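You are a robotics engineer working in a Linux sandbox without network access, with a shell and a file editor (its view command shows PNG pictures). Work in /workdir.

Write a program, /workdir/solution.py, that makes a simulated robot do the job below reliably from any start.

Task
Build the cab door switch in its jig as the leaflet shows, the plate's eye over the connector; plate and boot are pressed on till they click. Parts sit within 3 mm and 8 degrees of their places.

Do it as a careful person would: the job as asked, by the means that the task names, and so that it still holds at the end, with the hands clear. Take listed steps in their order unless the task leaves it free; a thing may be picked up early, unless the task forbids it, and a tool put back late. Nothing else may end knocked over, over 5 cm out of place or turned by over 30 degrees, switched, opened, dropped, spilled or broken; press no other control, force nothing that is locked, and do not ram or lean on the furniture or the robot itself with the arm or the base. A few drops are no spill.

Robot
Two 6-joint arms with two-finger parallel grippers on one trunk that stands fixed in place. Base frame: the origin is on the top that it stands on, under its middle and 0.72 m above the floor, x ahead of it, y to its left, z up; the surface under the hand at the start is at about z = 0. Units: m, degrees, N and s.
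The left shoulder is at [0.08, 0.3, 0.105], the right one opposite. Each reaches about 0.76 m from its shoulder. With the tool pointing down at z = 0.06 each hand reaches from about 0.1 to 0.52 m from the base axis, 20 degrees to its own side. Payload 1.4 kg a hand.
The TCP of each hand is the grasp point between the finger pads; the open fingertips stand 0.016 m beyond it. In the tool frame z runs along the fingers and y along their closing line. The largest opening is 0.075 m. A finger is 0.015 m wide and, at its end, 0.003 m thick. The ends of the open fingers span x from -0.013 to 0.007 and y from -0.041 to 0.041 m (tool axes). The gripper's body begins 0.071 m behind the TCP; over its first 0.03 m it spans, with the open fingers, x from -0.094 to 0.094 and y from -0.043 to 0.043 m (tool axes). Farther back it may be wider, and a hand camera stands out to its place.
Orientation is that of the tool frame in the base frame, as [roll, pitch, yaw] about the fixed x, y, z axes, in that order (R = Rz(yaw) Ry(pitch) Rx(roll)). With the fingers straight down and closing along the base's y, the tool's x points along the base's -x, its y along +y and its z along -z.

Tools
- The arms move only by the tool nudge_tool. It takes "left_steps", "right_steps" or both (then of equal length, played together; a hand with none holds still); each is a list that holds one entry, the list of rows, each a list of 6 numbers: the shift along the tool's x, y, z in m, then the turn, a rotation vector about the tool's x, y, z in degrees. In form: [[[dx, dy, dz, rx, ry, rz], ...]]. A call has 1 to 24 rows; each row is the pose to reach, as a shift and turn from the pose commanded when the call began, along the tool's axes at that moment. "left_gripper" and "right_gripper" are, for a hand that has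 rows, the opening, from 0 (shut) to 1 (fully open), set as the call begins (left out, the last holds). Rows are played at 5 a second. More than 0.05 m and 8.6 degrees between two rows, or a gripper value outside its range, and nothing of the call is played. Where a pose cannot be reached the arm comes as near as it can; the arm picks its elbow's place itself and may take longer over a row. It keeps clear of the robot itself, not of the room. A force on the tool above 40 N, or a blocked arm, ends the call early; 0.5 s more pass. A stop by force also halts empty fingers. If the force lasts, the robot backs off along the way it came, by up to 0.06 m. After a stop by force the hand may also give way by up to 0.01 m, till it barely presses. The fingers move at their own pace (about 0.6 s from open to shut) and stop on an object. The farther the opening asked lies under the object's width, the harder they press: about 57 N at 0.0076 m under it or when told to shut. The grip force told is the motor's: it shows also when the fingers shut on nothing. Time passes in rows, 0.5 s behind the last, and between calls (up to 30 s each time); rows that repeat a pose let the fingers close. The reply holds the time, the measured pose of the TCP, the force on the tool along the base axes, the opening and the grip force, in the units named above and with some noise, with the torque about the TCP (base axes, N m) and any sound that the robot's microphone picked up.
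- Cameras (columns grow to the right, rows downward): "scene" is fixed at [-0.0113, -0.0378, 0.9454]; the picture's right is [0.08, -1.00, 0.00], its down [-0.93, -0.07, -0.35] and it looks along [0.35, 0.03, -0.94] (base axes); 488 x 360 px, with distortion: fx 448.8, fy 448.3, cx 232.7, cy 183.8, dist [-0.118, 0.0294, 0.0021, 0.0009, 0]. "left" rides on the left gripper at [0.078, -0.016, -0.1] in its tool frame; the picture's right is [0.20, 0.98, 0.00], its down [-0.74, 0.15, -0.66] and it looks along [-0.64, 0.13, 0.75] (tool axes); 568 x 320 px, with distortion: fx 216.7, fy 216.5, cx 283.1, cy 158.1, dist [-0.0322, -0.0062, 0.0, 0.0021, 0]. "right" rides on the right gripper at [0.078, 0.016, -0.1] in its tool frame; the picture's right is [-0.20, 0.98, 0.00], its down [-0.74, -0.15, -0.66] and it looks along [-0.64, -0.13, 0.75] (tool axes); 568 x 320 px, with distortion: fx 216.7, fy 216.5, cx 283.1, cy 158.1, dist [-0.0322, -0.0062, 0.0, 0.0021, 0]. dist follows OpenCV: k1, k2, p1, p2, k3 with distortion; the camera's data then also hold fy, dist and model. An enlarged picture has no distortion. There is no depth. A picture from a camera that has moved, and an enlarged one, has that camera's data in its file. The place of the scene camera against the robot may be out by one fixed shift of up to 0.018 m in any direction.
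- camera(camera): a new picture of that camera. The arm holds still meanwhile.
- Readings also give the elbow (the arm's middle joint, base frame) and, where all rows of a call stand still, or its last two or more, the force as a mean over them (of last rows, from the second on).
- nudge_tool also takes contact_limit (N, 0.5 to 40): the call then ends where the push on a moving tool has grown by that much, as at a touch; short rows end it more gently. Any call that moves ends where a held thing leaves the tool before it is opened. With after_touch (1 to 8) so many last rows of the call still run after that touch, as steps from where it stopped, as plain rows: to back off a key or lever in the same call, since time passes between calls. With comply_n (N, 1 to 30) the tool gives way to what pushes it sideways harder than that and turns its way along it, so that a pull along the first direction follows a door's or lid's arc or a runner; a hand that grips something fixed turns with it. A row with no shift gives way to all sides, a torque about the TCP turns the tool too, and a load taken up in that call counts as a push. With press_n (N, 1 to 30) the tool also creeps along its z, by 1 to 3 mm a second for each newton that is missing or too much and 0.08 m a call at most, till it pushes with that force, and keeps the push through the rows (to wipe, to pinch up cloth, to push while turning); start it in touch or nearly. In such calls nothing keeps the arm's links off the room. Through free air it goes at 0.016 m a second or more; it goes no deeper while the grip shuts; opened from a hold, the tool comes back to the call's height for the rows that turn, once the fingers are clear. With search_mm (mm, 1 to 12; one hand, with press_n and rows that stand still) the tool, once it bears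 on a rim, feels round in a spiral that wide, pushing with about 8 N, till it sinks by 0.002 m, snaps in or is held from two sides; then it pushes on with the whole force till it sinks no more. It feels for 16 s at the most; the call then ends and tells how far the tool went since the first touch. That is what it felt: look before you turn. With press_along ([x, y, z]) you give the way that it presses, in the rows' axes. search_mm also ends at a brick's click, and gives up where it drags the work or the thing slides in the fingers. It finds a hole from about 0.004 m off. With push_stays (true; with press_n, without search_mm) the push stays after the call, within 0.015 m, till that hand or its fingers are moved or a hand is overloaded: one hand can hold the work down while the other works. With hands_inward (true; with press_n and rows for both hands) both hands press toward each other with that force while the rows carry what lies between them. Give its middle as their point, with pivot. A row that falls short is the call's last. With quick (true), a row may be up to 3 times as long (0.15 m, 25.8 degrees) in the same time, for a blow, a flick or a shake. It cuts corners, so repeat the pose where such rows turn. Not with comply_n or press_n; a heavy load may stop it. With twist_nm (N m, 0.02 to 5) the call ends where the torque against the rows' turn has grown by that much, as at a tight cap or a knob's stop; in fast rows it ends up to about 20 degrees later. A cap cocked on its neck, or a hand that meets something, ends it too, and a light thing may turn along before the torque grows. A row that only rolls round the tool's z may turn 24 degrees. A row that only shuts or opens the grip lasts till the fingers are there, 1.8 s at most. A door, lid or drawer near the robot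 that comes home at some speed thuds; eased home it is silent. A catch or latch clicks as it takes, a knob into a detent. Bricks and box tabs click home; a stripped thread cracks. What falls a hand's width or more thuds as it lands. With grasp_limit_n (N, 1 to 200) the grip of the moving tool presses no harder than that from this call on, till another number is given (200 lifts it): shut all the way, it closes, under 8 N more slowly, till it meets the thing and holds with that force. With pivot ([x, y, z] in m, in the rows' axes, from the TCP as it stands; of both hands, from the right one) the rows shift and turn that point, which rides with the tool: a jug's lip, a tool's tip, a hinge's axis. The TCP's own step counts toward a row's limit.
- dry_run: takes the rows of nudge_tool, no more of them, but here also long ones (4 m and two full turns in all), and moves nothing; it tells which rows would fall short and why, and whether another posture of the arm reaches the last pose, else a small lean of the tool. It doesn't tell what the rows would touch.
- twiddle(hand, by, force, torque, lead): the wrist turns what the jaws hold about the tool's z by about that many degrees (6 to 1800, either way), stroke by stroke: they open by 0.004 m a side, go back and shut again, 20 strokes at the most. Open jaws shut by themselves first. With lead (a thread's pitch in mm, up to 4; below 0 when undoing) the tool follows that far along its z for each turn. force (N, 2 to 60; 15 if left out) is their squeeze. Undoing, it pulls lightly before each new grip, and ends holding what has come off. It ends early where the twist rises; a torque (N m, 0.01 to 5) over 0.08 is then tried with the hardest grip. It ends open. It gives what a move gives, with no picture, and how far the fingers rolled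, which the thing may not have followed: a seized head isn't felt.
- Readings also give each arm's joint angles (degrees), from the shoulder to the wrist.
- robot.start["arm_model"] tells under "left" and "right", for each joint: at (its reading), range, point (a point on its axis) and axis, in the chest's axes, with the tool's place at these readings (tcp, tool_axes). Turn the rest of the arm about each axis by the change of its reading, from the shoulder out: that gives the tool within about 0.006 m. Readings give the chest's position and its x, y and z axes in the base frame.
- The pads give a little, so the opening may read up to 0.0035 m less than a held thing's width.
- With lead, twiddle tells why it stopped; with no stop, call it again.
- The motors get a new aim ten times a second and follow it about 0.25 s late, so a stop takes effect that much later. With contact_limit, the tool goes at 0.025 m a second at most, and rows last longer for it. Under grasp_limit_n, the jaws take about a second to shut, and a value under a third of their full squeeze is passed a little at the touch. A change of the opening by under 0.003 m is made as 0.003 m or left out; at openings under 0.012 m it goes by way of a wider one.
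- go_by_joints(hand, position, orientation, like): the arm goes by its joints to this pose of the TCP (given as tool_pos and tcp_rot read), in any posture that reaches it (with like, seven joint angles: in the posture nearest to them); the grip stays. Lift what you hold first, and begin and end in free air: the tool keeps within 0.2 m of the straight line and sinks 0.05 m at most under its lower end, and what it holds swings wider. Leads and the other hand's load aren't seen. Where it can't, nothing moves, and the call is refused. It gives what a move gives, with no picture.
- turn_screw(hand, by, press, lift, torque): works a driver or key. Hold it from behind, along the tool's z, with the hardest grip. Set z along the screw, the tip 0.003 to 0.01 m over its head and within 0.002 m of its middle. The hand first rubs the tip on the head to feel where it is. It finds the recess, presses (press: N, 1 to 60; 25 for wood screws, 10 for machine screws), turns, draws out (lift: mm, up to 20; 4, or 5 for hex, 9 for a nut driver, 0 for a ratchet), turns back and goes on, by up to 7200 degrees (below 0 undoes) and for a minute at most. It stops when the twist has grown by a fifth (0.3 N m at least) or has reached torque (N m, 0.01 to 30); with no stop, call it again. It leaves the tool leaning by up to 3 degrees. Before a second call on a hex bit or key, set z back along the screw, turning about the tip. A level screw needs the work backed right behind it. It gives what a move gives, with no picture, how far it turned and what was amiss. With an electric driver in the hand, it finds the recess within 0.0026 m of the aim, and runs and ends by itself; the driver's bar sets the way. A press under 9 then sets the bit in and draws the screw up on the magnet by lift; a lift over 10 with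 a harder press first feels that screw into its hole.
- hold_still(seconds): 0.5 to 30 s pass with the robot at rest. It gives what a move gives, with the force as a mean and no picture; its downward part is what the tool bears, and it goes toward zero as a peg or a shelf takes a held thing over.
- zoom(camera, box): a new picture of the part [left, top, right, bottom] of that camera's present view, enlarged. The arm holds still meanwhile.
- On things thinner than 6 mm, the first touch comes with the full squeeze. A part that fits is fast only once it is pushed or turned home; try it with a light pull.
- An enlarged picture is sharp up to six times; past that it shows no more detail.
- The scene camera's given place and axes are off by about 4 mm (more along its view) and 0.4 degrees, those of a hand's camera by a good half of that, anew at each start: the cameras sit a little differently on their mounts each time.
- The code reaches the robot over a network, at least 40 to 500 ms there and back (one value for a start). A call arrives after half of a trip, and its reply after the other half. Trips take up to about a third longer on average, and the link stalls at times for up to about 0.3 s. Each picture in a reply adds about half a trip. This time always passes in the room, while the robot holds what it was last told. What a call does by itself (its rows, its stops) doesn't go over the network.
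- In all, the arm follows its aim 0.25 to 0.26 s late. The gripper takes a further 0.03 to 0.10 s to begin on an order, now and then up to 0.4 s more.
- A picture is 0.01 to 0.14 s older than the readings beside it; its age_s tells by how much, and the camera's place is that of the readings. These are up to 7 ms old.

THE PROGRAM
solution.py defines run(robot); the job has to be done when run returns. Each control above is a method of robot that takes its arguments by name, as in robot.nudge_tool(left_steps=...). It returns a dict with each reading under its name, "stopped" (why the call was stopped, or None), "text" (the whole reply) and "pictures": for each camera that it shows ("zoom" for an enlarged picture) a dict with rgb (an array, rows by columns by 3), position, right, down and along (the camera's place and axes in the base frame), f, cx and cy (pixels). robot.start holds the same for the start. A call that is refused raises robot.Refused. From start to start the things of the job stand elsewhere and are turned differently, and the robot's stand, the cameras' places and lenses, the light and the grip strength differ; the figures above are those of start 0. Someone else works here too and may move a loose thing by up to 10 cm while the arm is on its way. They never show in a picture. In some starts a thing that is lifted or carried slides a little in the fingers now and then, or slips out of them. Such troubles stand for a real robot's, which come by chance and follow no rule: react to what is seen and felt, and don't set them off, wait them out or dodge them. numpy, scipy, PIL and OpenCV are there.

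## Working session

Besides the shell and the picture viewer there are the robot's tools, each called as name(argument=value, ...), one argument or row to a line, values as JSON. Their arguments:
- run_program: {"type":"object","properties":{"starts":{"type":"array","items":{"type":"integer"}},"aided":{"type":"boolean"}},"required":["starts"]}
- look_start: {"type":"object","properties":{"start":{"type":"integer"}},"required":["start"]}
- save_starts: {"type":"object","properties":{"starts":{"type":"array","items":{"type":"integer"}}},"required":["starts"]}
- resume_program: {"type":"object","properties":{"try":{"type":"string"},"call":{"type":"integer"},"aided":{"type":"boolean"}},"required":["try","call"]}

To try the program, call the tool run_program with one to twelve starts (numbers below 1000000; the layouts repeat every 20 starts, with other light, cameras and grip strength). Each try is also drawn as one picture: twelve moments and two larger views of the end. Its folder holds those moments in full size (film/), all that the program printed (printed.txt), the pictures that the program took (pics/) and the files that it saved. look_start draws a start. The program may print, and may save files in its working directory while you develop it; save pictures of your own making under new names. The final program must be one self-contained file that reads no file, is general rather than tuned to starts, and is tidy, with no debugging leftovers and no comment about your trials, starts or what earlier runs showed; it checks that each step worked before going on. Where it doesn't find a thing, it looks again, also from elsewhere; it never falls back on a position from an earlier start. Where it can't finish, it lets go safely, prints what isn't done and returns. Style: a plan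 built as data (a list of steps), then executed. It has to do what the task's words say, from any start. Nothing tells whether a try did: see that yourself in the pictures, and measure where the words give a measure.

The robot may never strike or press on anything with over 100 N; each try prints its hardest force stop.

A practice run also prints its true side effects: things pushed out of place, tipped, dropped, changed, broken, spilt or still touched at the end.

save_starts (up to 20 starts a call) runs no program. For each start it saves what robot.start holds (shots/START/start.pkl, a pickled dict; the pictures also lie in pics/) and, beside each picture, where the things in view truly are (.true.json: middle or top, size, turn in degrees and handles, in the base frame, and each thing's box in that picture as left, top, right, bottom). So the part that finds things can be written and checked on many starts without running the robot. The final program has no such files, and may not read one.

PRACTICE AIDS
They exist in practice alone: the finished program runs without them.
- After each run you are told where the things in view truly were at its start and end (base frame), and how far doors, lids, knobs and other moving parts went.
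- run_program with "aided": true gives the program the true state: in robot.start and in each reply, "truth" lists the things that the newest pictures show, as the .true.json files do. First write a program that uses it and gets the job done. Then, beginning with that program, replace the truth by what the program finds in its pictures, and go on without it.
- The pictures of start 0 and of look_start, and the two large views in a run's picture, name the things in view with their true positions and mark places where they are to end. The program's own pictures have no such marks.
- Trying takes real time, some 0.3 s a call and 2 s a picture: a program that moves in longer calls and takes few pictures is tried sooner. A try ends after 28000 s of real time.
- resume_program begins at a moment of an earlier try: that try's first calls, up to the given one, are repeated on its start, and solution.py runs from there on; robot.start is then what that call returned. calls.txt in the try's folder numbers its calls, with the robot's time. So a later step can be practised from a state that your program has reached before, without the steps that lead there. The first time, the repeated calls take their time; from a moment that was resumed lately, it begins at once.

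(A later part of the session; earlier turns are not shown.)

```bash
cd /workdir; cat src/f_find.py src/g_bench.py
```

```text
# ---------------------------------------------------------------- finding things in pictures

CELL = 0.05
LIKELY, SURE = 0.42, 0.62


def on_bench(places):
    return (np.abs(places[..., :2] - [0.29, 0]) < [0.27, 0.42]).all(axis=-1)


def patches(view, look, shortest, longest):
    """The poses of the oblong patches of a colour, each facing both ways."""
    pixels = np.mgrid[:view.size[1]:3, :view.size[0]:3][::-1].transpose(1, 2, 0)
    places = view.on_level(pixels.reshape(-1, 2), 0.015)
    mask = look.holds(view.colours(pixels)) & view.open_to(places).reshape(pixels.shape[:2])
    labels = cv2.connectedComponents(mask.astype(np.uint8))[1].ravel()
    found = []
    for label in np.flatnonzero(np.bincount(labels)[1:] > 35) + 1:
        corners = cv2.boxPoints(cv2.minAreaRect((places[labels == label, :2] / MM).astype(np.float32))) * MM
        short, long = sorted((corners[1] - corners[0], corners[2] - corners[1]), key=np.linalg.norm)
        middle = np.r_[corners.mean(axis=0), 0]
        if shortest < np.linalg.norm(long) < longest and np.linalg.norm(short) > 0.018 and on_bench(middle):
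            found += [pose(middle, turn(bearing(way * long) * Z)) for way in (1, -1)]
    return found


def fit_fixture(shape, view, guess, reach):
    """A large thing's pose in a view whose camera may be off by some centimetres and degrees."""
    spread = np.array([10, 10, 10, 4, 4, 10]) * STEP
    starts = scan(shape, [view], [guess @ pose(R=turn(a * DEG * Z)) for a in range(-9, 10, 3)], slides(reach))
    fits = [fit_shape(shape, [view], T, spread, (6, 4, 3, 2, 1.2, 0.7)) for _, T in starts]
    return max(fits + [Fit(guess)], key=lambda fit: fit.score * min(fit.seen, 200))


def find_fixture(shape, views, look, shortest, longest):
    """The pose of a large thing that stands level on the bench, or None."""
    fits = [fit_fixture(shape, view, T, 0.03) for view in views for T in patches(view, look, shortest, longest)]
    best = max(fits + [Fit(np.eye(4))], key=lambda fit: fit.score * min(fit.seen, 300))
    if best.score > 0.55 and best.seen > 120:
        return pose(best.pose[:3, 3] * [1, 1, 0], turn(bearing(best.pose[:3, 0]) * Z))
    return None


def find_leaflets(views, jig):
    """The leaflets that stand behind the work, found by where they cut off the blue mat."""
    grid = np.stack(np.meshgrid(np.arange(0.25, 0.6, 0.002), np.arange(-0.44, 0.6, 0.01), 0.0), -1).reshape(-1, 3)
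    grid = grid[JIG.gap_to(apply(inv(jig), grid)) > 0.025]
    feet = np.zeros((0, 3))
    for view in views:
        places = grid[view.open_to(grid - 0.004 * X) & view.open_to(grid + 0.02 * X)]
        if len(places):
            tones = view.colours(view.project(places[:, None] + np.outer([-4, 4, 9, 14, 20], X) * MM))
            blue = tones[:, :, 1] < -0.3
            feet = np.vstack([feet, places[blue[:, 0] & ~blue[:, 1:].any(axis=1) & (tones[:, 1:, 0].max(axis=1) > 4.7)]])
    leaflets = []
    while len(feet):
        lines = [(x, slope) for x in np.arange(0.25, 0.6, 0.004) for slope in np.arange(-0.2, 0.21, 0.04)]
        near = [feet[np.abs(feet[:, 0] - x - slope * feet[:, 1]) < 0.008] for x, slope in lines]
        foot = max(near, key=lambda points: len(np.unique(points[:, 1])) + len(points) / 100)
        ys = np.unique(foot[:, 1])
        ys = max(np.split(ys, np.flatnonzero(np.diff(ys) > 0.045) + 1), key=len)
        if len(ys) < 9:
            break
        foot = foot[(foot[:, 1] >= ys[0]) & (foot[:, 1] <= ys[-1])]
        slope, x = np.polyfit(foot[:, 1], foot[:, 0], 1)
        y = (ys[0] + ys[-1]) / 2
        leaflets.append((leaflet_shape(np.ptp(ys) / MM + 40), pose([x + slope * y, y, 0], turn(-slope * Z))))
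        feet = feet[np.abs(feet[:, 1] - y) > np.ptp(ys) / 2 + 0.005]
    return leaflets


def rating(part, view, fit):
    """How well a fit shows the part: by its edges, its colour and how much of it is in sight."""
    inner = apply(fit.pose, part.shape.inner)
    colours = view.colours(view.project(inner[view.open_to(inner)]))
    if len(colours) < 10:
        return 0.0
    value = fit.score * min(len(colours) / len(inner) + 0.25, 1) * min(part.look.holds(colours).mean() / part.look.share, 1) ** 2
    if part.look is BROWN:
        around = apply(fit.pose, part.shape.middle) * [1, 1, 0] + slides(0.045)[::7]
        around = around[view.open_to(around)]
        brown = around[view.colours(view.project(around))[:, 1] > 0.8 * np.median(colours[:, 1])]
        back = inv(fit.pose)
        value *= (1 + part.shape.hides(apply(back, view.eye), apply(back, brown), 1.5 * MM).sum()) / (1 + len(brown))
    return value


def refit(part, view, guess, reach, turns=(0,)):
    """The rating and the fit of the part near a guessed pose."""
    seen, middle = part.seen_in(view, guess[:3, 3]), pose(apply(guess, part.shape.middle))
    poses = [middle @ pose(R=turn(a * DEG * Z)) @ inv(middle) @ guess for a in turns]
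    tilt = 10 if part is PLATE else 4
    fits = [fit_shape(part.shape, [seen], T, np.array([5, 5, 5, tilt, tilt, 8]) * STEP, (3, 2, 1.2, 0.7, 0.5))
            for _, T in scan(part.shape, [seen], poses, slides(reach), 2)]
    return max([(rating(part, view, fit), fit) for fit in fits] + [(0.0, Fit(guess))], key=lambda item: item[0])


def busy_cells(part, view):
    """The middles of the squares of bench in which the view shows corners or curves near the part's colour."""
    pixels = np.argwhere(view.corners[4:-4:2, 4:-4:2] > part.look.contrast)[:20000, ::-1] * 2 + 4
    if len(pixels) == 0:
        return []
    places = view.on_level(pixels[part.look.holds(view.colours(pixels))], 0.012)
    places = places[view.open_to(places) & on_bench(places)]
    cells, counts = np.unique(np.round(places[:, :2] / CELL), axis=0, return_counts=True)
    return np.c_[cells * CELL, 0 * counts][counts >= 5]


def detect(part, view, rests, cells):
    """The (rating, pose) pairs of whatever in these squares may be the part, lying in one of these ways."""
    shifts, found = slides(0.6 * CELL), []
    for rest in rests:
        poses, hits = part.resting([rest]), []
        for cell in cells:
            hits += scan(part.shape, [part.seen_in(view, cell)], [shifted(T, cell) for T in poses], shifts, 4)
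        for _, T in distinct(part, hits, 4):
            value, fit = refit(part, view, T, 0.002)
            found.append((value, fit.pose))
    return found


def alike(part, A, B, distance=0.012, degrees=25):
    """Whether two poses show the part lying the same way at the same place."""
    ways = angle(A[:3, 2], B[:3, 2]) if part.round else np.linalg.norm(difference(A, B)[3:])
    ways = min(ways, np.pi - ways) if part is SPRING else ways
    return ways < degrees * DEG and np.linalg.norm((apply(A, part.shape.middle) - apply(B, part.shape.middle))[:2]) < distance


def distinct(part, rated, count):
    """The best of the (rating, pose, ...) items whose poses differ from one another."""
    kept = []
    for item in sorted(rated, key=lambda item: -item[0]):
        if len(kept) < count and not any(alike(part, item[1], other[1]) for other in kept):
            kept.append(item)
    return kept


def cross_check(part, views, rated):
    """Rates the likeliest poses anew by all the views that show their places."""
    poses = [T for value, T in distinct(part, rated, 7) if value > 0.3]
    totals, weights = np.zeros(len(poses)), np.full(len(poses), 0.15)
    for view in views:
        for k, T in enumerate(poses):
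            share = view.open_to(apply(T, part.shape.inner)).mean()
            if share > 0.7:
                totals[k] += share * refit(part, view, T, 0.012, (-4, 0, 4))[0]
                weights[k] += share
    return list(zip(totals / weights, poses))


@dataclass
class Belief:
    """A pose and its covariance, sharpened look by look while the hand moves about."""
    pose: np.ndarray
    covariance: np.ndarray
    camera: np.ndarray

    def add(self, fit, view):
        shift, swing = np.linalg.norm(difference(view.camera, self.camera).reshape(2, 3), axis=1)
        drift = np.repeat([0.5 * MM + 0.01 * shift + 3 * MM * swing, 0.2 * DEG + 0.02 * swing], 3)
        before = self.covariance + np.diag(drift ** 2)
        ray = np.r_[unit(fit.pose[:3, 3] - view.eye), 0, 0, 0]
        noise = np.linalg.inv(fit.information + np.eye(6)) + np.diag((0.3 * STEP) ** 2) + np.outer(ray, ray) * (3 * MM) ** 2
        gain = before @ np.linalg.inv(before + noise)
        self.pose = moved(self.pose, gain @ difference(fit.pose, self.pose))
        self.covariance, self.camera = before - gain @ before, view.camera


# ---------------------------------------------------------------- the bench: where things are

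STATIONS = [(side, 0.25, y, 90) for side in (1, -1) for y in (0.28, 0.17, 0.06)]
MORE_STATIONS = [(side, x, y, heading) for side in (1, -1)
                 for x, y, heading in ((0.22, 0.1, 45), (0.22, 0.22, 130), (0.2, 0.26, 20), (0.2, 0.04, 115))]
DETOURS = sorted((np.array([-back, 0, up]) for back in (0, 0.015, 0.03, 0.06) for up in np.arange(0, 0.08, 0.01)),
                 key=lambda shift: shift[2] - 1.5 * shift[0])


def parked(arm):
    return pose([0.22, 0.335 * arm.sign, 0.135], hand_axes(0))


def apart(tool, other):
    """The distance between two hands, as a share of what they should keep."""
    return np.linalg.norm(apply(tool, [-0.04, 0, -0.1]) - apply(other, [-0.04, 0, -0.1])) / 0.235


class Bench:
    """The two arms and what they have seen of the bench."""

    def __init__(self, robot):
        self.arms = [Arm(robot, "right"), Arm(robot, "left")]
        self.jig = None
        self.walls = [(TRUNK, np.eye(4))]
        self.boards = []
        self.loose = {}       # the loose parts' poses on the bench
        self.built = {}       # the fitted parts' poses in the jig
        self.pictures = []
        self.let_downs = []   # places where a close look did not show the part

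    def other(self, arm):
        return self.arms[arm is self.arms[0]]

    # Keeping clear

    def things(self, but=None):
        standing = {**self.loose, **{part: self.jig @ T for part, T in self.built.items()}}
        jig = [] if self.jig is None else [(JIG, self.jig)]
        return jig + self.boards + [(part.shape, T) for part, T in standing.items() if part is not but]

    @staticmethod
    def gaps(tool, opening, things, load=NO_LOAD):
        """How far the hand, with the points of its load, stays from each thing."""
        opening = round(opening / MM)
        points, back = apply(tool, np.vstack([hand_points(opening), load])), inv(tool)
        return np.array([min(shape.gap_to(apply(inv(T), points)).min(),
                             hand_shape(opening).gap_to(apply(back @ T, shape.corners)).min()) for shape, T in things])

    def crowding(self, arm, tool, opening, but=None):
        """Grows as the hand comes near the things on the bench, the walls or the other hand."""
        near = [(shape, T) for shape, T in self.things(but) if np.linalg.norm(T[:3, 3] - tool[:3, 3]) < 0.2]
        low = apply(tool, hand_points(round(opening / MM)))
        return 4 * shortfall([*self.gaps(tool, opening, near) / 0.005, *self.gaps(tool, opening, self.walls) / 0.02,
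                              low[np.linalg.norm(low - tool[:3, 3], axis=1) > 0.03, 2].min() / 0.005,
                              (apart(tool, parked(self.other(arm))) - 0.8) / 0.2])

    # Moving about

    def route(self, arm, goal, opening):
        """Joint angles on a way to the goal that keeps the hand and its load above and off everything known."""
        first, last, load = arm.joints, arm.nearest(goal), arm.load
        start, end = arm.tool[:3, 3], goal[:3, 3]
        count = int(max(np.linalg.norm(end - start) / 0.026, np.abs(last - first).max() / (6 * DEG))) + 2
        floor = 0.04 if len(load) else 0.055 if self.loose else 0.105
        obstacles, seeds, poses, detours = self.things() + self.walls, np.linspace(first, last, count), [], []
        for joints, place in zip(seeds, np.linspace(start, end, count)):
            T = pose(place, arm.tool_at(joints)[:3, :3])
            lift = max(floor - apply(T, np.vstack([hand_points(round(opening / MM)), load]))[:, 2].min(), 0) * Z
            clear = (shift for shift in DETOURS if self.gaps(shifted(T, lift + shift), opening, obstacles, load).min() > 0.014)
            poses.append(T)
            detours.append(np.abs(lift + next(clear, 0.03 * Z)))
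        detours = maximum_filter1d(np.array(detours), 5, axis=0) * [-1, 1, 1]
        path = arm.line(shifted(poses[0], detours[0]), first)
        path += [arm.nearest(shifted(T, shift), joints) for T, shift, joints in zip(poses, detours, seeds)][1:]
        return path + arm.line(goal, path[-1])[:-1] + [arm.nearest(goal, last)]

    def travel(self, arm, goal, opening=None):
        arm.fix = np.eye(4)
        *by, joints = self.route(arm, goal, max(arm.opening, opening or 0))
        arm.land(joints, by=by, opening=opening)
        if np.linalg.norm(difference(arm.tool, arm.tool_at(joints))[:3]) > 0.02:
            raise Trouble(f"the {arm.side} hand was held up on its way")

    def park(self, arm):
        arm.fix = np.eye(4)
        if np.abs(difference(arm.tool_at(arm.nearest(parked(arm))), arm.tool) / STEP).max() > 15:
            self.travel(arm, parked(arm))

    # The jig, and the arms' errors as it shows them

    def sight_jig(self, arm, joints, view):
        fit = fit_fixture(JIG, view, self.jig, 0.06)
        if fit.score > 0.6 and fit.seen > 150:
            arm.sightings.append((joints, inv(view.camera) @ fit.pose, fit.information))
            self.calibrate()

    def calibrate(self):
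        """Finds the jig's pose and the joints' offsets that agree best with all sightings."""
        def jig_pose(x):
            return pose(x[:3] * MM, turn(x[3] * DEG * Z))
        noise = np.diag((np.repeat([0.7, 0.3], 3) * STEP) ** 2)
        seen = [(k, arm, joints, arm.mount @ jig, np.linalg.cholesky(np.linalg.inv(noise + np.linalg.inv(information))).T)
                for k, arm in enumerate(self.arms) for joints, jig, information in arm.sightings]

        def misfit(x):
            offsets = x[4:].reshape(2, 6)
            errors = [weights @ difference(arm.forward(joints + offsets[k] * DEG) @ jig, jig_pose(x))
                      for k, arm, joints, jig, weights in seen]
            return np.concatenate([*errors, *offsets / [1.6, 1.4, 1.4, 2.5, 1.4, 2.8], x[2:3] / 0.3])
        start = np.r_[self.jig[:2, 3] / MM, 0, bearing(self.jig[:3, 0]) / DEG, *[arm.offsets / DEG for arm in self.arms]]
        x = least_squares(misfit, start, loss="soft_l1", f_scale=2.0, max_nfev=10).x
        self.jig = jig_pose(x)
        for arm, offsets in zip(self.arms, x[4:].reshape(2, 6) * DEG):
            arm.offsets, arm.fix = offsets, np.eye(4)

    # Looking over the bench

    def views(self, first=0):
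        """The pictures of the bench, one by one, with their cameras placed as is now known."""
        for arm, joints, picture in self.pictures[first:]:
            tool = arm.forward(joints + arm.offsets)
            view = View(picture, tool @ arm.mount)
            view.blockers = [(hand_shape(75), tool, 2 * MM)] + [(shape, T, 0) for shape, T in self.walls]
            view.blockers += [(part.shape, self.jig @ T, 2 * MM) for part, T in self.built.items()]
            yield view

    def sweep(self, side, x, y, heading):
        """Takes a hand to a station and pictures the band of bench before its fingers."""
        arm = self.arms[side > 0]
        self.park(self.other(arm))
        self.travel(arm, pose([x, y * side, 0.135], hand_axes(-side * heading * DEG)), 0.075)
        arm.knows_fingers = arm.knows_fingers or arm.find_own_fingers()
        height, width = arm.lens["rgb"].shape[:2]
        for left in (0.04, 0.46):
            view = arm.picture([left * width, 0, (left + 0.5) * width, 0.5 * height])
            self.pictures.append((arm, arm.joints, view.picture))

    def find_jig(self):
        for arm in self.arms:
            arm.glide(pose([0.24, *arm.tool[1:3, 3]], arm.tool[:3, :3]), 0.028)
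        for stations in (STATIONS, MORE_STATIONS):
            for station in stations:
                self.sweep(*station)
            self.jig = find_fixture(JIG, self.views(), GREEN, 0.04, 0.1)
            if self.jig is not None:
                return
        raise Trouble("the jig is nowhere to be seen")

    def learn_arms(self):
        """Sights the jig from several sides with each hand, and then places the walls and the kit board."""
        for (arm, joints, _), view in zip(self.pictures, self.views()):
            if view.inside(view.project(self.jig[:3, 3]), 20):
                self.sight_jig(arm, joints, view)
        self.walls[1:] = find_leaflets(self.views(), self.jig)
        for arm in self.arms:
            self.park(self.other(arm))
            for swing, height in ((50, 0.125), (-10, 0.085), (-75, 0.11)):
                R = hand_axes(bearing(self.jig[:3, 3] - arm.base) - arm.sign * swing * DEG)
                self.travel(arm, self.cleared(pose(self.jig[:3, 3] + 0.02 * R[:, 0] + height * Z, R), 0.075))
                view = arm.look_at(apply(self.jig, JIG.corners), 0.025)
                self.pictures.append((arm, arm.joints, view.picture))
                self.sight_jig(arm, arm.joints, view)
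        if min(len(arm.sightings) for arm in self.arms) < 2:
            raise Trouble("the jig could not be made out well enough")
        del self.walls[1:]
        self.walls += find_leaflets(self.views(), self.jig)
        board = find_fixture(BOARD, self.views(), SLATE, 0.06, 0.16)
        self.boards = [] if board is None else [(BOARD, board)]

    def cleared(self, tool, opening):
        """The pose, drawn up or back as far as is needed to keep the hand off everything known."""
        obstacles = self.things() + self.walls
        options = [shifted(tool, shift) for shift in DETOURS]
        return next((T for T in options if self.gaps(T, opening, obstacles).min() > 0.012), tool)

    def candidates(self, part, first=0):
        """What may be the part in the pictures, best first; odd ways of lying are tried when the usual one fails."""
        def doubted(rated):
            return [(value - 0.2 * sum(other is part and alike(part, T, place, 0.02, 180) for other, place in self.let_downs), T)
                    for value, T in rated]
        found, best = [], []
        for rests in ([part.rests] if part is SPRING else [part.rests[:1], part.rests[1:]]):
            found += [hit for view in self.views(first) for hit in detect(part, view, rests, busy_cells(part, view))]
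            best = distinct(part, doubted(cross_check(part, self.views(first), found)), 2)
            if best and best[0][0] > SURE:
                break
        print('  candidates',part.name,[(round(float(v),2),(T[:3,3]/MM).round().tolist(),round(angle(T[:3,2],Z)/DEG)) for v,T in best])
        return best + [(0.0, None)]

    def bare_spots(self):
        """The places on the bench round which the newest pictures show nothing."""
        spots = np.array(list(itertools.product(np.arange(0.14, 0.37, 0.025), np.arange(-0.3, 0.31, 0.025), [0])))
        for shape, T in self.things() + self.walls:
            spots = spots[shape.gap_to(apply(inv(T), spots + 0.005 * Z)) > 0.05]
        disc = slides(0.045)[::17]
        disc, bare = disc[np.linalg.norm(disc, axis=1) < 0.045], np.zeros(len(spots), bool)
        for view in self.views():
            for k, spot in enumerate(spots):
                area = (spot + disc)[view.open_to(spot + disc)]
                if len(area) > 0.85 * len(disc):
                    bare[k] = pick_pixels(view.corners[:, :, None], view.project(area)).max() < 0.002
        return spots[bare]

    def find_parts(self):
        for part in PARTS:
            value, T = self.candidates(part)[0]
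            if value > LIKELY:
                self.loose[part] = T

    def search(self, part, near):
        """Looks over the bench afresh for a part, beginning near a place."""
        first = len(self.pictures)
        for stations in (STATIONS, MORE_STATIONS):
            for station in sorted(stations, key=lambda s: (s[0] * near[1] < 0, abs(s[0] * (s[2] + 0.03) - near[1]))):
                self.sweep(*station)
                value, T = self.candidates(part, len(self.pictures) - 2)[0]
                if value > SURE:
                    break
            else:
                value, T = self.candidates(part, first)[0]
            if value > LIKELY:
                self.loose[part] = T
                return
        raise Lost(f"the {part.name} is nowhere to be seen")
```

```bash
cd /workdir; cat src/b_shapes.py src/d_parts.py
```

```text
# ---------------------------------------------------------------- shapes

class Shape:
    """The edges, round outlines, convex pieces and some inner points of a thing. Built in mm, kept in m.

    An edge point shows where its two faces look to different sides of the line of sight; a sharp
    edge is given two opposite faces, so that it always shows.
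    """

    def __init__(self, spacing=1.5):
        self.spacing = spacing
        self.edges = np.zeros((0, 4, 3))
        self.round = np.zeros((0, 6))
        self.corners = np.zeros((0, 3))
        self.inner = np.zeros((0, 3))
        self.solids = []

    @property
    def middle(self):
        return (self.corners.min(axis=0) + self.corners.max(axis=0)) / 2

    def shares(self, length):
        n = max(2, int(round(length / self.spacing)))
        return (np.arange(n)[:, None] + 0.5) / n

    def add(self, points, tangents, faces):
        self.edges = np.vstack([self.edges, np.stack(np.broadcast_arrays(points * MM, unit(tangents), *faces), 1)])

    def line(self, *corners, faces=(Z, -Z)):
        for a, b in zip(np.array(corners, float), np.array(corners[1:], float)):
            self.add(a + self.shares(np.linalg.norm(b - a)) * (b - a), b - a, faces)

    def loop(self, outline, z):
        self.line(*[(x, y, z) for x, y in list(outline) + [outline[0]]])

    def ring(self, radius, z, x=0.0, y=0.0, arc=(0, 360), slopes=((0, 1), (0, -1))):
        a = (arc[0] + (arc[1] - arc[0]) * self.shares(radius * (arc[1] - arc[0]) * DEG)) * DEG
        out = np.cos(a) * X + np.sin(a) * Y
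        self.add([x, y, z] + radius * out, np.cross(Z, out), [nr * out + nz * Z for nr, nz in slopes])

    def solid(self, corners):
        corners = np.array(corners, float) * MM
        hull = ConvexHull(corners)
        self.solids.append(np.unique(hull.equations.round(7), axis=0))
        self.corners = np.vstack([self.corners, corners])
        spots = np.random.default_rng(0).uniform(hull.min_bound, hull.max_bound, (min(int(hull.area * 1e5), 200), 3))
        self.inner = np.vstack([self.inner, spots[(spots @ hull.equations[:, :3].T + hull.equations[:, 3]).max(axis=1) < -0.5 * MM]])

    def block(self, xs, ys, zs, edges=True):
        self.solid(list(itertools.product(xs, ys, zs)))
        if edges:
            outline = rectangle(xs, ys)
            for z in zs:
                self.loop(outline, z)
            for x, y in outline:
                self.line((x, y, zs[0]), (x, y, zs[1]))

    def post(self, profile, x=0.0, y=0.0):
        a = np.arange(16) * np.pi / 8
        self.solid([(x + r * np.cos(b), y + r * np.sin(b), z) for r, z in profile for b in a])

    def lathe(self, profile, x=0.0, y=0.0):
        """A convex body of revolution about an upright axis; profile is (radius, z) from the bottom up."""
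        self.post(profile, x, y)
        profile = np.array(profile, float)
        sides = np.diff(profile, axis=0)
        slopes = np.vstack([(0, -1), unit(sides[:, ::-1] * [1, -1]), (0, 1)])
        for k, (radius, z) in enumerate(profile):
            self.ring(radius, z, x, y, slopes=slopes[k:k + 2])
        for start, side, slope in zip(profile, sides, slopes[1:]):
            along = start + self.shares(np.linalg.norm(side)) * side
            self.round = np.vstack([self.round, np.c_[along * MM, np.tile([x * MM, y * MM, *slope], (len(along), 1))]])

    def outline(self, eye):
        """Edge points and their directions as seen from eye, and which of them show."""
        r, z, x, y, nr, nz = np.repeat(self.round, 2, axis=0).T
        cos = (r * nr - nz * (eye[2] - z)) / np.maximum(nr * np.hypot(eye[0] - x, eye[1] - y), 1e-9)
        a = np.arctan2(eye[1] - y, eye[0] - x) + np.arccos(np.clip(cos, -1, 1)) * np.tile([1, -1], len(self.round))
        rim = np.c_[x + r * np.cos(a), y + r * np.sin(a), z]
        along = unit(np.cross(np.c_[nr * np.cos(a), nr * np.sin(a), nz], rim - eye))
        points, tangents, first, second = self.edges.transpose(1, 0, 2)
        shows = (first * (eye - points)).sum(axis=1) * (second * (eye - points)).sum(axis=1) <= 0
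        return np.vstack([points, rim]), np.vstack([tangents, along]), np.r_[shows, np.abs(cos) < 1]

    def hides(self, eye, points, grow=-0.15 * MM):
        """Which points lie behind or inside the shape, grown by the given margin."""
        hidden, rays = np.zeros(len(points), bool), (points - eye).T
        for planes in self.solids:
            gap = (planes[:, :3] @ eye + planes[:, 3] - grow)[:, None]
            rate = planes[:, :3] @ rays
            if ((gap > 0) & (gap + rate > 0)).all(axis=1).any():
                continue
            t = -gap / np.where(np.abs(rate) < 1e-12, 1e-12, rate)
            hidden |= np.where(rate < 0, t, 0).max(axis=0) < np.minimum(np.where(rate >= 0, t, 1).min(axis=0), 1)
        return hidden

    def gap_to(self, points):
        """A lower bound of each point's distance from the shape; negative inside."""
        return np.min([(p[:, :3] @ points.T + p[:, 3:]).max(axis=0) for p in self.solids], axis=0)


def rectangle(xs, ys):
    return [(xs[0], ys[0]), (xs[1], ys[0]), (xs[1], ys[1]), (xs[0], ys[1])]



# ---------------------------------------------------------------- the jig, the parts and the hand

def jig_shape():
    """Origin under the middle of the base, x towards the pocket's narrow end."""
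    s = Shape(2.5)
    s.block((-60, 60), (-36.15, 36.15), (0, 9.8))
    for x, y in itertools.product((-51.35, 51.35), (-27.2, 27.2)):
        s.lathe([(4, 9.8), (4, 13.3)], x, y)
    outer, mouth = rectangle((-28.85, 34.05), (-24, 24)), rectangle((-20.95, 26.15), (-16, 16))
    for outline, z in ((outer, 9.8), (outer, 25), (mouth, 25), (rectangle((-19.45, 24.65), (-14.5, 14.5)), 23.3)):
        s.loop(outline, z)
    for k in range(4):
        s.line((*outer[k], 9.8), (*outer[k], 25))
        s.solid([(*corner, z) for corner in (outer[k], outer[k - 1], mouth[k], mouth[k - 1]) for z in (9.8, 25)])
    for k in (-1, 1):
        s.line((24.65, k * 9.7, 22.7), (10.1, k * 9.7, 22.7), (10.1, k * 14.5, 22.7))
    return s


def housing_shape():
    """Origin under the bore, x towards the connector."""
    s = Shape()
    s.block((-13.85, 13.85), (-13.85, 13.85), (0, 35.8))
    s.block((13.85, 29.7), (-8.9, 8.9), (0.2, 18.3))
    s.ring(9.55, 35.8)
    s.ring(8.3, 34.4)
    s.line(*[(29.7, y, z) for y, z in ((-7.3, 1.8), (7.3, 1.8), (7.3, 16.7), (-7.3, 16.7), (-7.3, 1.8))])
    return s


def spring_shape():
    s = Shape(1.0)
    s.lathe([(6.8, 0.5), (6.8, 24.6)])
    return s


def plunger_shape():
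    s = Shape(1.0)
    s.lathe([(4.2, 0), (4.2, 6.5)])
    s.lathe([(8.1, 6.5), (8.1, 10.1)])
    s.lathe([(6, 10.1), (6, 28.3), (5.6, 29.6), (4.7, 30.6), (3.4, 31)])
    return s


def plate_shape():
    """Origin on the underside in the middle of the collar, x towards the eye."""
    s = Shape(1.3)
    nose = [(42.3 + 11.15 * np.cos(a), 11.15 * np.sin(a)) for a in np.linspace(-78, 78, 9) * DEG]
    body = [nose[-1], (14, 16.65), (-17.1, 16.65), (-17.1, -16.65), (14, -16.65), nose[0]]
    s.solid([(x, y, z) for x, y in body + nose for z in (0, 2)])
    for z in (0, 2):
        s.line(*[(x, y, z) for x, y in body])
        s.ring(11.15, z, 42.3, arc=(-78, 78))
    s.ring(3.1, 2, 42.3)
    s.ring(6.55, 7.1)
    s.lathe([(9, 2), (9, 5.5), (7.6, 7.1)])
    for k in (-1, 1):
        s.line(*[(x, k * 17.05, z) for x, z in ((-9, 0), (-9, -9.4), (9, -9.4), (9, 0))])
        s.block((-9, 9), (k * 15.5, k * 17.05), (-9.4, 0), edges=False)
    return s


def boot_shape():
    s = Shape(1.0)
    s.lathe([(12.9, 0), (12.9, 8), (12.2, 11.2), (10, 14.8)])
    s.lathe([(10, 14.8), (10.5, 15.8), (7.4, 21.6), (6, 22)])
    return s


def board_shape():
    """The black kit board, which parts may lean or stand on."""
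    s = Shape(2.5)
    s.block((-55, 55), (-30, 30), (0, 10))
    s.block((-47, 7), (-9, 9), (10, 22))
    s.lathe([(4, 10), (4, 20)], 36, -14)
    return s


def leaflet_shape(length):
    """A leaning sheet with its foot along the y axis."""
    s = Shape()
    s.solid([(x, y, z) for y in (-length / 2, length / 2) for x, z in ((0, -20), (0, 0), (130, 265), (190, -20))])
    return s


def trunk_shape():
    """The camera post, the arms' feet and the bounds of the work to either side, in the base frame."""
    s = Shape()
    s.block((-300, 900), (-900, -435), (0, 900), edges=False)
    s.block((-300, 900), (480, 900), (0, 900), edges=False)
    s.post([(58, 0), (58, 35), (42, 70)])
    s.post([(42, 70), (30, 600)])
    for y in (-300, 300):
        s.block((20, 100), (y - 95, y + 95), (0, 6), edges=False)
        s.post([(45, 0), (45, 120)], 70, y)
    return s


@lru_cache(maxsize=None)
def hand_shape(opening):
    """The hand in the tool frame, with the fingers this many mm apart."""
    s = Shape()
    for k in (-1, 1):
        def at(*corners):
            return [(x, k * (opening / 2 + 0.2 + y), z) for x, y, z in corners]
        s.line(*at((5.6, 2.75, 15), (5.95, 7.3, -11.5), (5.8, 23.5, -50)))
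        s.line(*at((5.6, 0.2, 15.7), (5.6, 2.2, 15.7)))
        knee = [(5.8, 0, -11.5), (5.8, 7.2, -11.5), (-41, 1.5, -11.5), (-41, 6, -11.5)]
        s.solid(at(*knee, (5.5, 0, 15.7), (5.5, 2.5, 15.7), (-5, 0, 15.7), (-5, 2.5, 15.7)))
        s.solid(at(*knee, *[(x, y, z) for x in (5.7, -95) for y in (3, 23.4) for z in (-53, -71)]))
    s.block((-95, 18), (-45, 45), (-101, -62), edges=False)
    s.block((-95, -10), (-32, 32), (-200, -101), edges=False)
    return s


@lru_cache(maxsize=None)
def hand_points(opening):
    """Points all over the hand, the camera and the wrist, in the tool frame."""
    fingers = [(x, k * (opening / 2 + y), z)
               for z, far, thick in ((16, -5, 3), (11, -12, 4), (6, -18, 5), (0, -26, 6), (-11, -41, 8), (-30, -65, 15), (-53, -95, 24))
               for x in np.linspace(6, far, 4) for y in (0, thick) for k in (-1, 1)]
    body = itertools.product((-95, -55, -20, 18), (-45, 0, 45), (-65, -101))
    camera = [(x, y, z) for x, z in ((95, -86), (111, -104), (80, -132), (62, -114)) for y in (-37, 37)]
    wrist = itertools.product((-95, -10), (-32, 32), (-150, -200))
    return np.array([*fingers, *body, *camera, *wrist]) * MM


@dataclass
class Look:
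    """The range of View.colours on a thing, how much of it shows them, and the least contrast of its corners."""
    low: tuple
    high: tuple
    share: float = 1.0
    contrast: float = 0.0

    def holds(self, colours):
        return np.all((colours >= self.low) & (colours <= self.high), axis=-1)


@dataclass(eq=False)
class Part:
    """Lengths are in m, heights in the part's own frame unless said otherwise."""
    name: str
    shape: Shape
    look: Look
    rests: list       # rotation vectors (degrees) to the ways it lies, the usual way first
    sides: tuple      # the directions in which the pads may close on it; none for a round part
    width: float      # between the pads
    grip: float       # height of the point that the pads take
    squeeze: float    # N
    mouth: float      # its height over the housing's bottom where it begins to enter
    release: float    # ... where it is let go
    spare: float      # how much higher than that it may be let go
    seat: float       # its height when it is home
    push: float = 0   # N with which it is pressed down before it is let go

    @property
    def round(self):
        return not self.sides

    def seen_in(self, view, point):
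        return view.filled(point) if self.look is WIRE else view

    def resting(self, rests):
        """All the poses in which it may lie in these ways on the bench, with its middle over the origin."""
        poses = []
        for rest in rests:
            R = turn(np.array(rest) * DEG)
            corners = (self.shape.corners - self.shape.middle) @ R.T
            count = 1 if self.round and abs(R[2, 2]) > 0.99 else int(np.abs(corners[:, :2]).max() / (0.75 * MM))
            for yaw in np.arange(count) * 2 * np.pi / count:
                poses.append(pose(-corners[:, 2].min() * Z, turn(yaw * Z) @ R) @ pose(-self.shape.middle))
        return poses


BROWN = Look((3.5, 0.38, -0.14, 0), (5.3, 1.4, 0.1, 1), 0.65, 0.004)
WIRE = Look((3.6, -0.9, -0.1, 0.016), (6, 0.4, 0.14, 1), 0.9, 0.003)
WHITE = Look((4.6, -0.2, -0.05, 0), (6, 0.38, 0.12, 0.045), 0.75, 0.0005)
STEEL = Look((4.2, -0.3, -0.06, 0), (6, 0.48, 0.14, 1), 0.55, 0.02)
BLACK = Look((0, -0.25, -0.08, 0), (4.5, 0.28, 0.08, 1), 0.7, 0.005)
SLATE = Look((3.3, -0.3, -0.07, 0), (4.8, 0.33, 0.07, 1))
GREEN = Look((0, -0.5, 0.13, 0), (6, 0.25, 1, 1))

UPRIGHT = (0, 0, 0)
HOUSING = Part("housing", housing_shape(), BROWN, [UPRIGHT, (90, 0, 0), (-90, 0, 0), (0, -90, 0), (180, 0, 0)],
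               (X, Y), width=0.028, grip=0.028, squeeze=35, mouth=0.013, release=0.0, spare=0.0, seat=0.0, push=4)
SPRING = Part("spring", spring_shape(), WIRE, [UPRIGHT, (0, 90, 0)],
              (), width=0.0136, grip=0.021, squeeze=15, mouth=0.036, release=0.022, spare=0.008, seat=0.006)
PLUNGER = Part("plunger", plunger_shape(), WHITE, [UPRIGHT, (0, 97, 0)],
               (), width=0.012, grip=0.024, squeeze=15, mouth=0.036, release=0.026, spare=0.002, seat=0.0245)
PLATE = Part("plate", plate_shape(), STEEL, [(0, 12, 0), (0, -12, 0), (0, 172, 0)],
             (Y,), width=0.034, grip=-0.002, squeeze=45, mouth=0.057, release=0.037, spare=0.0, seat=0.036, push=28)
BOOT = Part("boot", boot_shape(), BLACK, [UPRIGHT, (0, 104, 0)],
            (), width=0.026, grip=0.009, squeeze=5, mouth=0.057, release=0.041, spare=0.003, seat=0.038)
PARTS = [HOUSING, SPRING, PLUNGER, PLATE, BOOT]
JIG, BOARD, TRUNK = jig_shape(), board_shape(), trunk_shape()
POCKET = pose([-0.0054, 0, 0.012])
```

```bash
cd /workdir; cat src/c_fit.py; cat dev/rec.py dev/fake.py dev/show.sh dev/hist.py
```

```text
# ---------------------------------------------------------------- pictures and edge fitting

BORDER = 80


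def pick_pixels(image, pixels):
    if np.size(pixels) == 0:
        return np.zeros((0, image.shape[2]))
    flat = np.asarray(pixels, np.float32).reshape(len(pixels), -1, 2)
    values = cv2.remap(image, flat, None, cv2.INTER_LINEAR, borderMode=cv2.BORDER_REPLICATE)
    return values.reshape(np.shape(pixels)[:-1] + image.shape[2:])


class View:
    """A picture with its camera's pose (x right, y down, z along the view)."""

    def __init__(self, picture, camera):
        self.picture = picture
        self.rgb = np.ascontiguousarray(picture["rgb"][:, :, :3])
        self.f, self.centre = picture["f"], np.array([picture["cx"], picture["cy"]])
        self.size = np.array(self.rgb.shape[1::-1])
        self.camera = camera
        self.blockers = []
        self.tone = np.log(self.rgb.astype(np.float32) + 20)
        self.blurs, self.maps, self.fills = {}, {}, {}

    @property
    def eye(self):
        return self.camera[:3, 3]

    def project(self, points):
        p = (np.asarray(points) - self.eye) @ self.camera[:3, :3]
        return self.centre + self.f * p[..., :2] / np.maximum(p[..., 2:], 1e-3)

    def rays(self, pixels):
        p = (np.atleast_2d(pixels) - self.centre) / self.f
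        return unit(np.c_[p, np.ones(len(p))] @ self.camera[:3, :3].T)

    def on_level(self, pixels, z):
        """Where the pixels' rays meet the level plane at height z."""
        rays = self.rays(pixels)
        return self.eye + rays * (z - self.eye[2]) / np.minimum(rays[:, 2:], -1e-3)

    def inside(self, pixels, margin=3):
        return np.all((pixels > margin) & (pixels < self.size - 1 - margin), axis=-1)

    def open_to(self, points, anywhere=False):
        """Which points are in the picture (or anywhere) with nothing known in front of them."""
        seen = self.inside(self.project(points)) | anywhere
        for shape, T, grow in self.blockers:
            back = inv(T)
            seen[seen] = ~shape.hides(apply(back, self.eye), apply(back, points[seen]), grow)
        return seen

    def scale(self, point):
        """Pixels per metre at a point."""
        return self.f / max((point - self.eye) @ self.camera[:3, 2], 0.02)

    def blurred(self, blur):
        if blur not in self.blurs:
            self.blurs[blur] = cv2.GaussianBlur(self.tone, (0, 0), blur)
        return self.blurs[blur]

    def sample(self, pixels, blur):
        return pick_pixels(self.blurred(blur), pixels)

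    @cached_property
    def qualities(self):
        r, g, b = cv2.split(self.blurred(0.6))
        detail = cv2.GaussianBlur(np.abs(r - cv2.GaussianBlur(self.tone[:, :, 0], (0, 0), 1.4)), (0, 0), 1.5)
        return np.dstack([g, r - b, g - (r + b) / 2, detail])

    @cached_property
    def corners(self):
        return sum(cv2.cornerMinEigenVal(channel, 7) for channel in cv2.split(self.blurred(1)))

    def colours(self, pixels):
        """Brightness, redness, greenness and the strength of fine detail at the pixels."""
        return pick_pixels(self.qualities, pixels)

    def filled(self, point):
        """The view with the gaps of a wire coil near the point filled in, so that it shows as one body."""
        size = 2 * int(1.7 * MM * self.scale(point) + 1) + 1
        if size not in self.fills:
            disc = cv2.getStructuringElement(cv2.MORPH_ELLIPSE, (size, size))
            tone = cv2.GaussianBlur(self.tone[:, :, 0], (0, 0), 0.6)
            closed, opened = (cv2.morphologyEx(tone, way, disc) for way in (cv2.MORPH_CLOSE, cv2.MORPH_OPEN))
            wiry = cv2.morphologyEx(np.minimum(closed - opened, 0.4), cv2.MORPH_CLOSE, disc)
            self.fills[size] = np.dstack([0.6 * closed, 1.5 * wiry, 0 * wiry]), {}, {}
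        view = copy.copy(self)
        view.tone, view.blurs, view.maps = self.fills[size]
        return view

    def edge_maps(self, scale):
        """How clear (in per cent) an edge of each of eight directions is near each pixel, at about a pixel a mm."""
        shrink = 1 / max(1, round(scale * MM / 0.65) / 2)
        if shrink not in self.maps:
            tone = cv2.resize(self.tone, None, fx=shrink, fy=shrink, interpolation=cv2.INTER_AREA)
            tone = cv2.GaussianBlur(tone, (0, 0), 0.7)
            gx, gy = (cv2.Sobel(tone, -1, dx, 1 - dx, scale=0.25) for dx in (1, 0))
            a, b = (gx * gx - gy * gy).sum(axis=2), 2 * (gx * gy).sum(axis=2)
            size = np.hypot(a, b) ** 0.5
            strength = np.clip((size - 0.025) / 0.12, 0, 1) * (size / (cv2.dilate(size, np.ones((3, 3))) + 1e-6))
            maps = [cv2.dilate(strength * ((1 + np.cos(np.arctan2(b, a) - k * np.pi / 4)) / 2) ** 4, np.ones((3, 3)))
                    for k in range(8)]
            maps = (100 * np.array(maps) - 50 * np.roll(maps, 4, axis=0)).astype(np.int8)
            self.maps[shrink] = np.pad(maps, ((0, 0), (BORDER, BORDER), (BORDER, BORDER)))
        return shrink, self.maps[shrink]

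    def edges_of(self, shape, T, anywhere=False):
        """The shape's visible edge points: indices, places, pixels and normals in the picture."""
        eye = apply(inv(T), self.eye)
        points, tangents, seen = shape.outline(eye)
        seen[seen] = ~shape.hides(eye, points[seen])
        index = np.flatnonzero(seen)
        index = index[self.open_to(apply(T, points[index]), anywhere)]
        places = apply(T, points[index])
        pixels = self.project(places)
        along = unit(self.project(places + 1e-4 * tangents[index] @ T[:3, :3].T) - pixels)
        return index, places, pixels, along[:, ::-1] * [1, -1]

    def steps(self, pixels, normals, reach, keep=4):
        """Offsets and strengths of the clearest steps in tone along each normal."""
        blur = 0.8 if reach < 10 else 1.5
        offsets = np.arange(-np.ceil(reach) - 2, np.ceil(reach) + 3)
        along = normals[:, ::-1] * [1, -1]
        line = pixels[:, None] + offsets[:, None] * normals[:, None]
        lanes = [self.sample(line + k * blur * along[:, None], blur) for k in (-2, 0, 2)]
        tones = sum(lanes) / 3
        across = np.linalg.norm(tones[:, 2:] - tones[:, :-2], axis=2) * blur
        sideways = np.linalg.norm(lanes[2] - lanes[0], axis=2)[:, 1:-1] / 2
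        before, mid, after = across[:, :-2], across[:, 1:-1], across[:, 2:]
        peak = (mid > before) & (mid >= after) & (mid > 1.5 * sideways[:, 1:-1]) & (mid > 0.035)
        where = offsets[2:-2] + 0.5 * (before - after) / np.minimum(before - 2 * mid + after, -1e-9)
        strength = np.where(peak, mid, 0)
        best = np.argsort(-strength, axis=1)[:, :keep]
        return np.take_along_axis(where, best, 1), np.take_along_axis(strength, best, 1)


@dataclass
class Fit:
    pose: np.ndarray
    score: float = 0.0
    seen: int = 0
    information: np.ndarray = field(default_factory=lambda: np.zeros((6, 6)))


def match(where, strength, offset, width):
    """For each edge point the likeliest step near its present offset, and a weight for it."""
    likely = np.minimum(strength / 0.25, 1) ** 0.7 * np.exp(-0.5 * ((where - offset[:, None]) / width) ** 2)
    best = likely.argmax(axis=1)[:, None]
    return np.take_along_axis(where, best, 1)[:, 0], np.take_along_axis(likely, best, 1)[:, 0]


def fit_shape(shape, views, guess, spread, reaches=(4, 2, 1, 0.6), prior=None):
    """Fits a shape's edges to the views.

    spread says how far each of the six coordinates may stray from the prior (the guess if none
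    is given), or is a 6 x 6 information matrix. reaches are the search widths in mm, round by
    round. The score is the share of edge points that found a step in the picture.
    """
    prior = guess if prior is None else prior
    hold = spread if np.ndim(spread) == 2 else np.diag(1 / np.square(spread))
    T, result = guess, Fit(guess)
    for reach in reaches:
        parts = []
        for view in views:
            _, places, pixels, normals = view.edges_of(shape, T)
            if len(places) < 8:
                continue
            scale = view.scale(T[:3, 3])
            p = (places - view.eye) @ view.camera[:3, :3]
            depth = -(normals * p[:, :2]).sum(axis=1) / p[:, 2]
            push = view.f / p[:, 2:] * np.c_[normals, depth] @ view.camera[:3, :3].T
            width = max(reach * MM * scale, 2.0)
            parts.append((np.c_[push, np.cross(places - T[:3, 3], push)], width, scale,
                          *view.steps(pixels, normals, width)))
        if not parts:
            return Fit(guess)
        step, off = np.zeros(6), difference(T, prior)
        for narrow in (0.6, 0.45, 0.35):
            information, pull = np.zeros((6, 6)), np.zeros(6)
            for J, width, scale, where, strength in parts:
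                target, weight = match(where, strength, J @ step, narrow * width)
                weight = weight / (3 * max(narrow * width, 0.2 * MM * scale)) ** 2
                information += J.T @ (J * weight[:, None])
                pull += J.T @ (weight * target)
            step = np.linalg.solve(information + hold, pull - hold @ off)
        T = moved(T, step)
        hits = np.concatenate([
            ((np.abs(where - (J @ step)[:, None]) < max(0.3 * MM * scale, 0.9)) & (strength > 0.05)).any(axis=1)
            for J, width, scale, where, strength in parts])
        result = Fit(T, float(hits.mean()), len(hits), information)
    return result


def slides(reach, axes=(X, Y)):
    """A grid of shifts along two axes."""
    steps = np.linspace(-reach, reach, 2 * int(reach / (0.8 * MM)) + 1)
    return np.stack(np.meshgrid(steps, steps), -1).reshape(-1, 2) @ np.array(axes)


def scan(shape, views, poses, shifts, keep=3):
    """Slides the shape's outline over the views from each pose; gives the best (score, pose) pairs."""
    found, moves = [], {}
    for T in poses:
        middle, totals, count = apply(T, shape.middle), np.zeros(len(shifts)), 0
        for view in views:
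            _, _, pixels, normals = view.edges_of(shape, T, anywhere=True)
            if len(pixels) < 12:
                continue
            shrink, maps = view.edge_maps(view.scale(middle))
            key = (id(view), *middle.round(3))
            if key not in moves:
                move = (view.project(middle + shifts) - view.project(middle)) * shrink
                moves[key] = np.clip(np.round(move), 1 - BORDER, BORDER - 1).astype(int).T
            across, down = moves[key]
            size = (np.ptp(down) + 1, np.ptp(across) + 1)
            windows = np.lib.stride_tricks.sliding_window_view(maps, size, axis=(1, 2))
            bins = np.round(np.arctan2(normals[:, 1], normals[:, 0]) / (np.pi / 8)).astype(int) % 8
            u, v = (np.round((pixels + 0.5) * shrink - 0.5).astype(int) + BORDER + [across.min(), down.min()]).T
            near = (u >= 0) & (u < windows.shape[2]) & (v >= 0) & (v < windows.shape[1])
            total = windows[bins[near], v[near], u[near]].sum(axis=0, dtype=np.int32)
            total = cv2.GaussianBlur(total.astype(np.float32) / 100, (0, 0), 0.8)
            totals += total[down - down.min(), across - across.min()]
            count += len(pixels)
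        if count:
            found.append((totals.max() / count, shifted(T, shifts[totals.argmax()])))
    return sorted(found, key=lambda item: -item[0])[:keep]


import pickle as _pickle, traceback as _tb, time as _time
class _Rec:
    def __init__(s,robot):
        s._r=robot; s.Refused=robot.Refused; s.log=[]; s.old=[]
        if 'RESUME' in globals():
            s.old=_pickle.load(open('/workdir/runs/%s/log.pkl'%RESUME[0],'rb'))[:RESUME[1]+1]
            s.start=s._old()
        else:
            s.start=robot.start; s._add('start',{},robot.start)
    def _old(s):
        e=s.old[len(s.log)]; s.log.append(e); r=dict(e['r'])
        r['pictures']={c:{**p,'rgb':cv2.imdecode(np.frombuffer(p['png'],np.uint8),1)} for c,p in r['pictures'].items()}
        if len(s.log)==len(s.old): print('--- live from',len(s.log),r['clock'],s._r.start['clock'])
        return r
    def _add(s,name,kw,r):
        o={k:v for k,v in r.items() if k!='pictures'}
        o['pictures']={c:{**{k:v for k,v in p.items() if k!='rgb'},'png':cv2.imencode('.png',np.ascontiguousarray(p['rgb']))[1].tobytes()} for c,p in r.get('pictures',{}).items()}
        s.log.append(dict(tag=name,kw=kw,r=o))
    def __getattr__(s,name):
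        def call(**kw):
            if len(s.log)<len(s.old): return s._old()
            r=getattr(s._r,name)(**kw); s._add(name,kw,r); return r
        return call
_inner_run=run
def run(robot):
    r=_Rec(robot); t=_time.process_time()
    try: _inner_run(r)
    except Exception: print(_tb.format_exc()[-1500:])
    finally:
        import os
        _pickle.dump(r.log,open('log.pkl','wb')); print('calls',len(r.log),'pics',sum(len(e['r']['pictures']) for e in r.log),'cpu',round(_time.process_time()-t),os.path.exists('/workdir/runs/011_start12/log.pkl'))
# kinematics-only stand-in and replay of recorded tries
exec(open('/workdir/dev/lib.py').read())
class End(Exception): pass
class Replay:
    class Refused(Exception): pass
    def __init__(s,run,verbose=False):
        s.L=load(run); s.start=s.L[0]['r']; s.i=0; s.verbose=verbose
    def __getattr__(s,name):
        def call(**kw):
            s.i+=1
            if s.i>=len(s.L): raise End('end of log')
            e=s.L[s.i]
            if e['tag']!=name or (name=='zoom' and kw['camera']!=e['kw']['camera']): raise End(f'diverged at {s.i}: {name} vs {e["tag"]}')
            return e['r']
        return call
NAMES={'housing':'brown switch housing','spring':'coil spring','plunger':'white plunger','plate':'steel switch plate','boot':'black rubber boot'}
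def true_things(L):
    D={}
    for e in L:
        for t in e['r'].get('truth',[]): D.setdefault(t['name'],t)
    return D
def mosaic(views,sc=1500):
    xs=np.arange(0.56,0.0,-1/sc); ys=np.arange(0.4,-0.4,-1/sc); P=np.stack(np.broadcast_arrays(xs[:,None],ys[None],0.0),-1)
    out=np.zeros(P.shape,np.float32); best=np.zeros(P.shape[:2])
    for v in views:
        px=v.project(P); ok=v.open_to(P.reshape(-1,3)).reshape(P.shape[:2])
        w=ok*(-unit(P-v.eye)[...,2]); im=cv2.remap(v.rgb,px.astype(np.float32),None,cv2.INTER_LINEAR)
        out[w>best]=im[w>best]; best=np.maximum(best,w)
    return out[:,:,::-1].astype(np.uint8).copy(),lambda p:(int((0.4-p[1])*sc),int((0.56-p[0])*sc))
def refresh(b):
    for arm,q,v in b.views:
        T=arm.tool_at(q); v.camera=T@arm.mount; v.blockers=[(v.blockers[0][0],T,v.blockers[0][2])]
    return [v for _,_,v in b.views]
# overlays: record the best fit per (shape, views) while replaying
FITS=[]; KEEP=[]
_fit_shape=fit_shape
def fit_shape(shape,views,*a,**k):
    f=_fit_shape(shape,views,*a,**k)
    for v in views if KEEP else []:
        old=[e for e in FITS if e['rgb'] is v.rgb and e['shape'] is shape]
        if old and old[0]['fit'].score>=f.score: continue
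        e=dict(rgb=v.rgb,shape=shape,fit=f,px=v.edges_of(shape,f.pose)[2],)
        if old: old[0].update(e)
        else: FITS.append(e)
    return f
def overlays(r,ids,sc=1.0,cols=3,gamma=0.8,out='/workdir/tmp/a.png'):
    ims=[];names=[]
    for i in ids:
        if not r.L[i]['r']['pictures']: continue
        rgb=pic(r.L[i])['rgb']; im=cv2.resize((255*(rgb[:,:,::-1]/255.)**gamma).astype(np.uint8),None,fx=sc,fy=sc,interpolation=cv2.INTER_CUBIC); nm=str(i)
        for k,e in enumerate([e for e in FITS if np.shares_memory(e['rgb'],rgb)]):
            nm+=f" {e['fit'].score:.2f}"
            for p in e['px']: cv2.circle(im,tuple(int(round(c*16)) for c in (p+0.5)*sc-0.5),8,[(0,0,255),(255,0,255),(0,255,255),(0,255,0)][k%4],-1,cv2.LINE_AA,4)
        ims.append(im); names.append(nm)
    cv2.imwrite(out,tile(ims,cols,names))
def pics(r): return [i for i,e in enumerate(r.L) if i and e['r']['pictures']]
def replay(name,fn=None,quiet=True):
    import io,contextlib
    r=Replay(name); FITS.clear(); KEEP.append(1); buf=io.StringIO()
    try:
        with contextlib.redirect_stdout(buf if quiet else sys.stdout): (fn or run)(r)
    except End as e: print(e)
    r.out=buf.getvalue(); return r
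MOVES=[]
_play=Arm.play
def play(self,aims,*a,**k):
    q0,a0=self.joints,self.aim; r=_play(self,aims,*a,**k)
    MOVES.append(dict(i=self.robot.i,side=self.side,q0=q0,a0=a0,aims=np.array(aims),q=self.joints,F=self.force,M=np.array(self.reply[self.side+'_moment']),arm=self,said=r)); return r
Arm.play=play
#!/bin/bash
# show.sh RUN : short print
sed 's/np.float64//g' /workdir/runs/$1/printed.txt | cut -c1-${2:-170} | grep -v '    track\|at grasp\|    jig\|  miss\|    press\|watch\|^right_tool\|^left_tool'
import sys,pickle,re,numpy as np
L=pickle.load(open(f'/workdir/runs/{sys.argv[1]}/log.pkl','rb'))
N={'brown switch housing':'H','coil spring':'S','white plunger':'P','steel switch plate':'T','black rubber boot':'B'}
last={}
lo=int(sys.argv[2]) if len(sys.argv)>2 else 0; hi=int(sys.argv[3]) if len(sys.argv)>3 else 9999
for i,e in enumerate(L):
    r=e['r']; out=[]
    for t in r.get('truth',[]):
        n=N.get(t['name'])
        if not n: continue
        v=np.r_[np.array(t['centre'])*1000,t['yaw'],t['tilt']]
        if n not in last or np.abs(v-last[n])[[0,1,2,4]].max()>1.5: out.append(f"{n} {v.round(1).tolist()}"); last[n]=v
    txt=[l for l in r.get('text','').split('\n') if re.search('sound|heard|click|thud|slip|left the|stopp|block|short|sank|felt',l,re.I)]
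    if (out or txt or r.get('stopped')) and lo<=i<=hi: print(i,r.get('clock',''),e['tag'],e['kw'].get('camera',''),*out,*[t[:200] for t in txt],r.get('stopped') or '')
```

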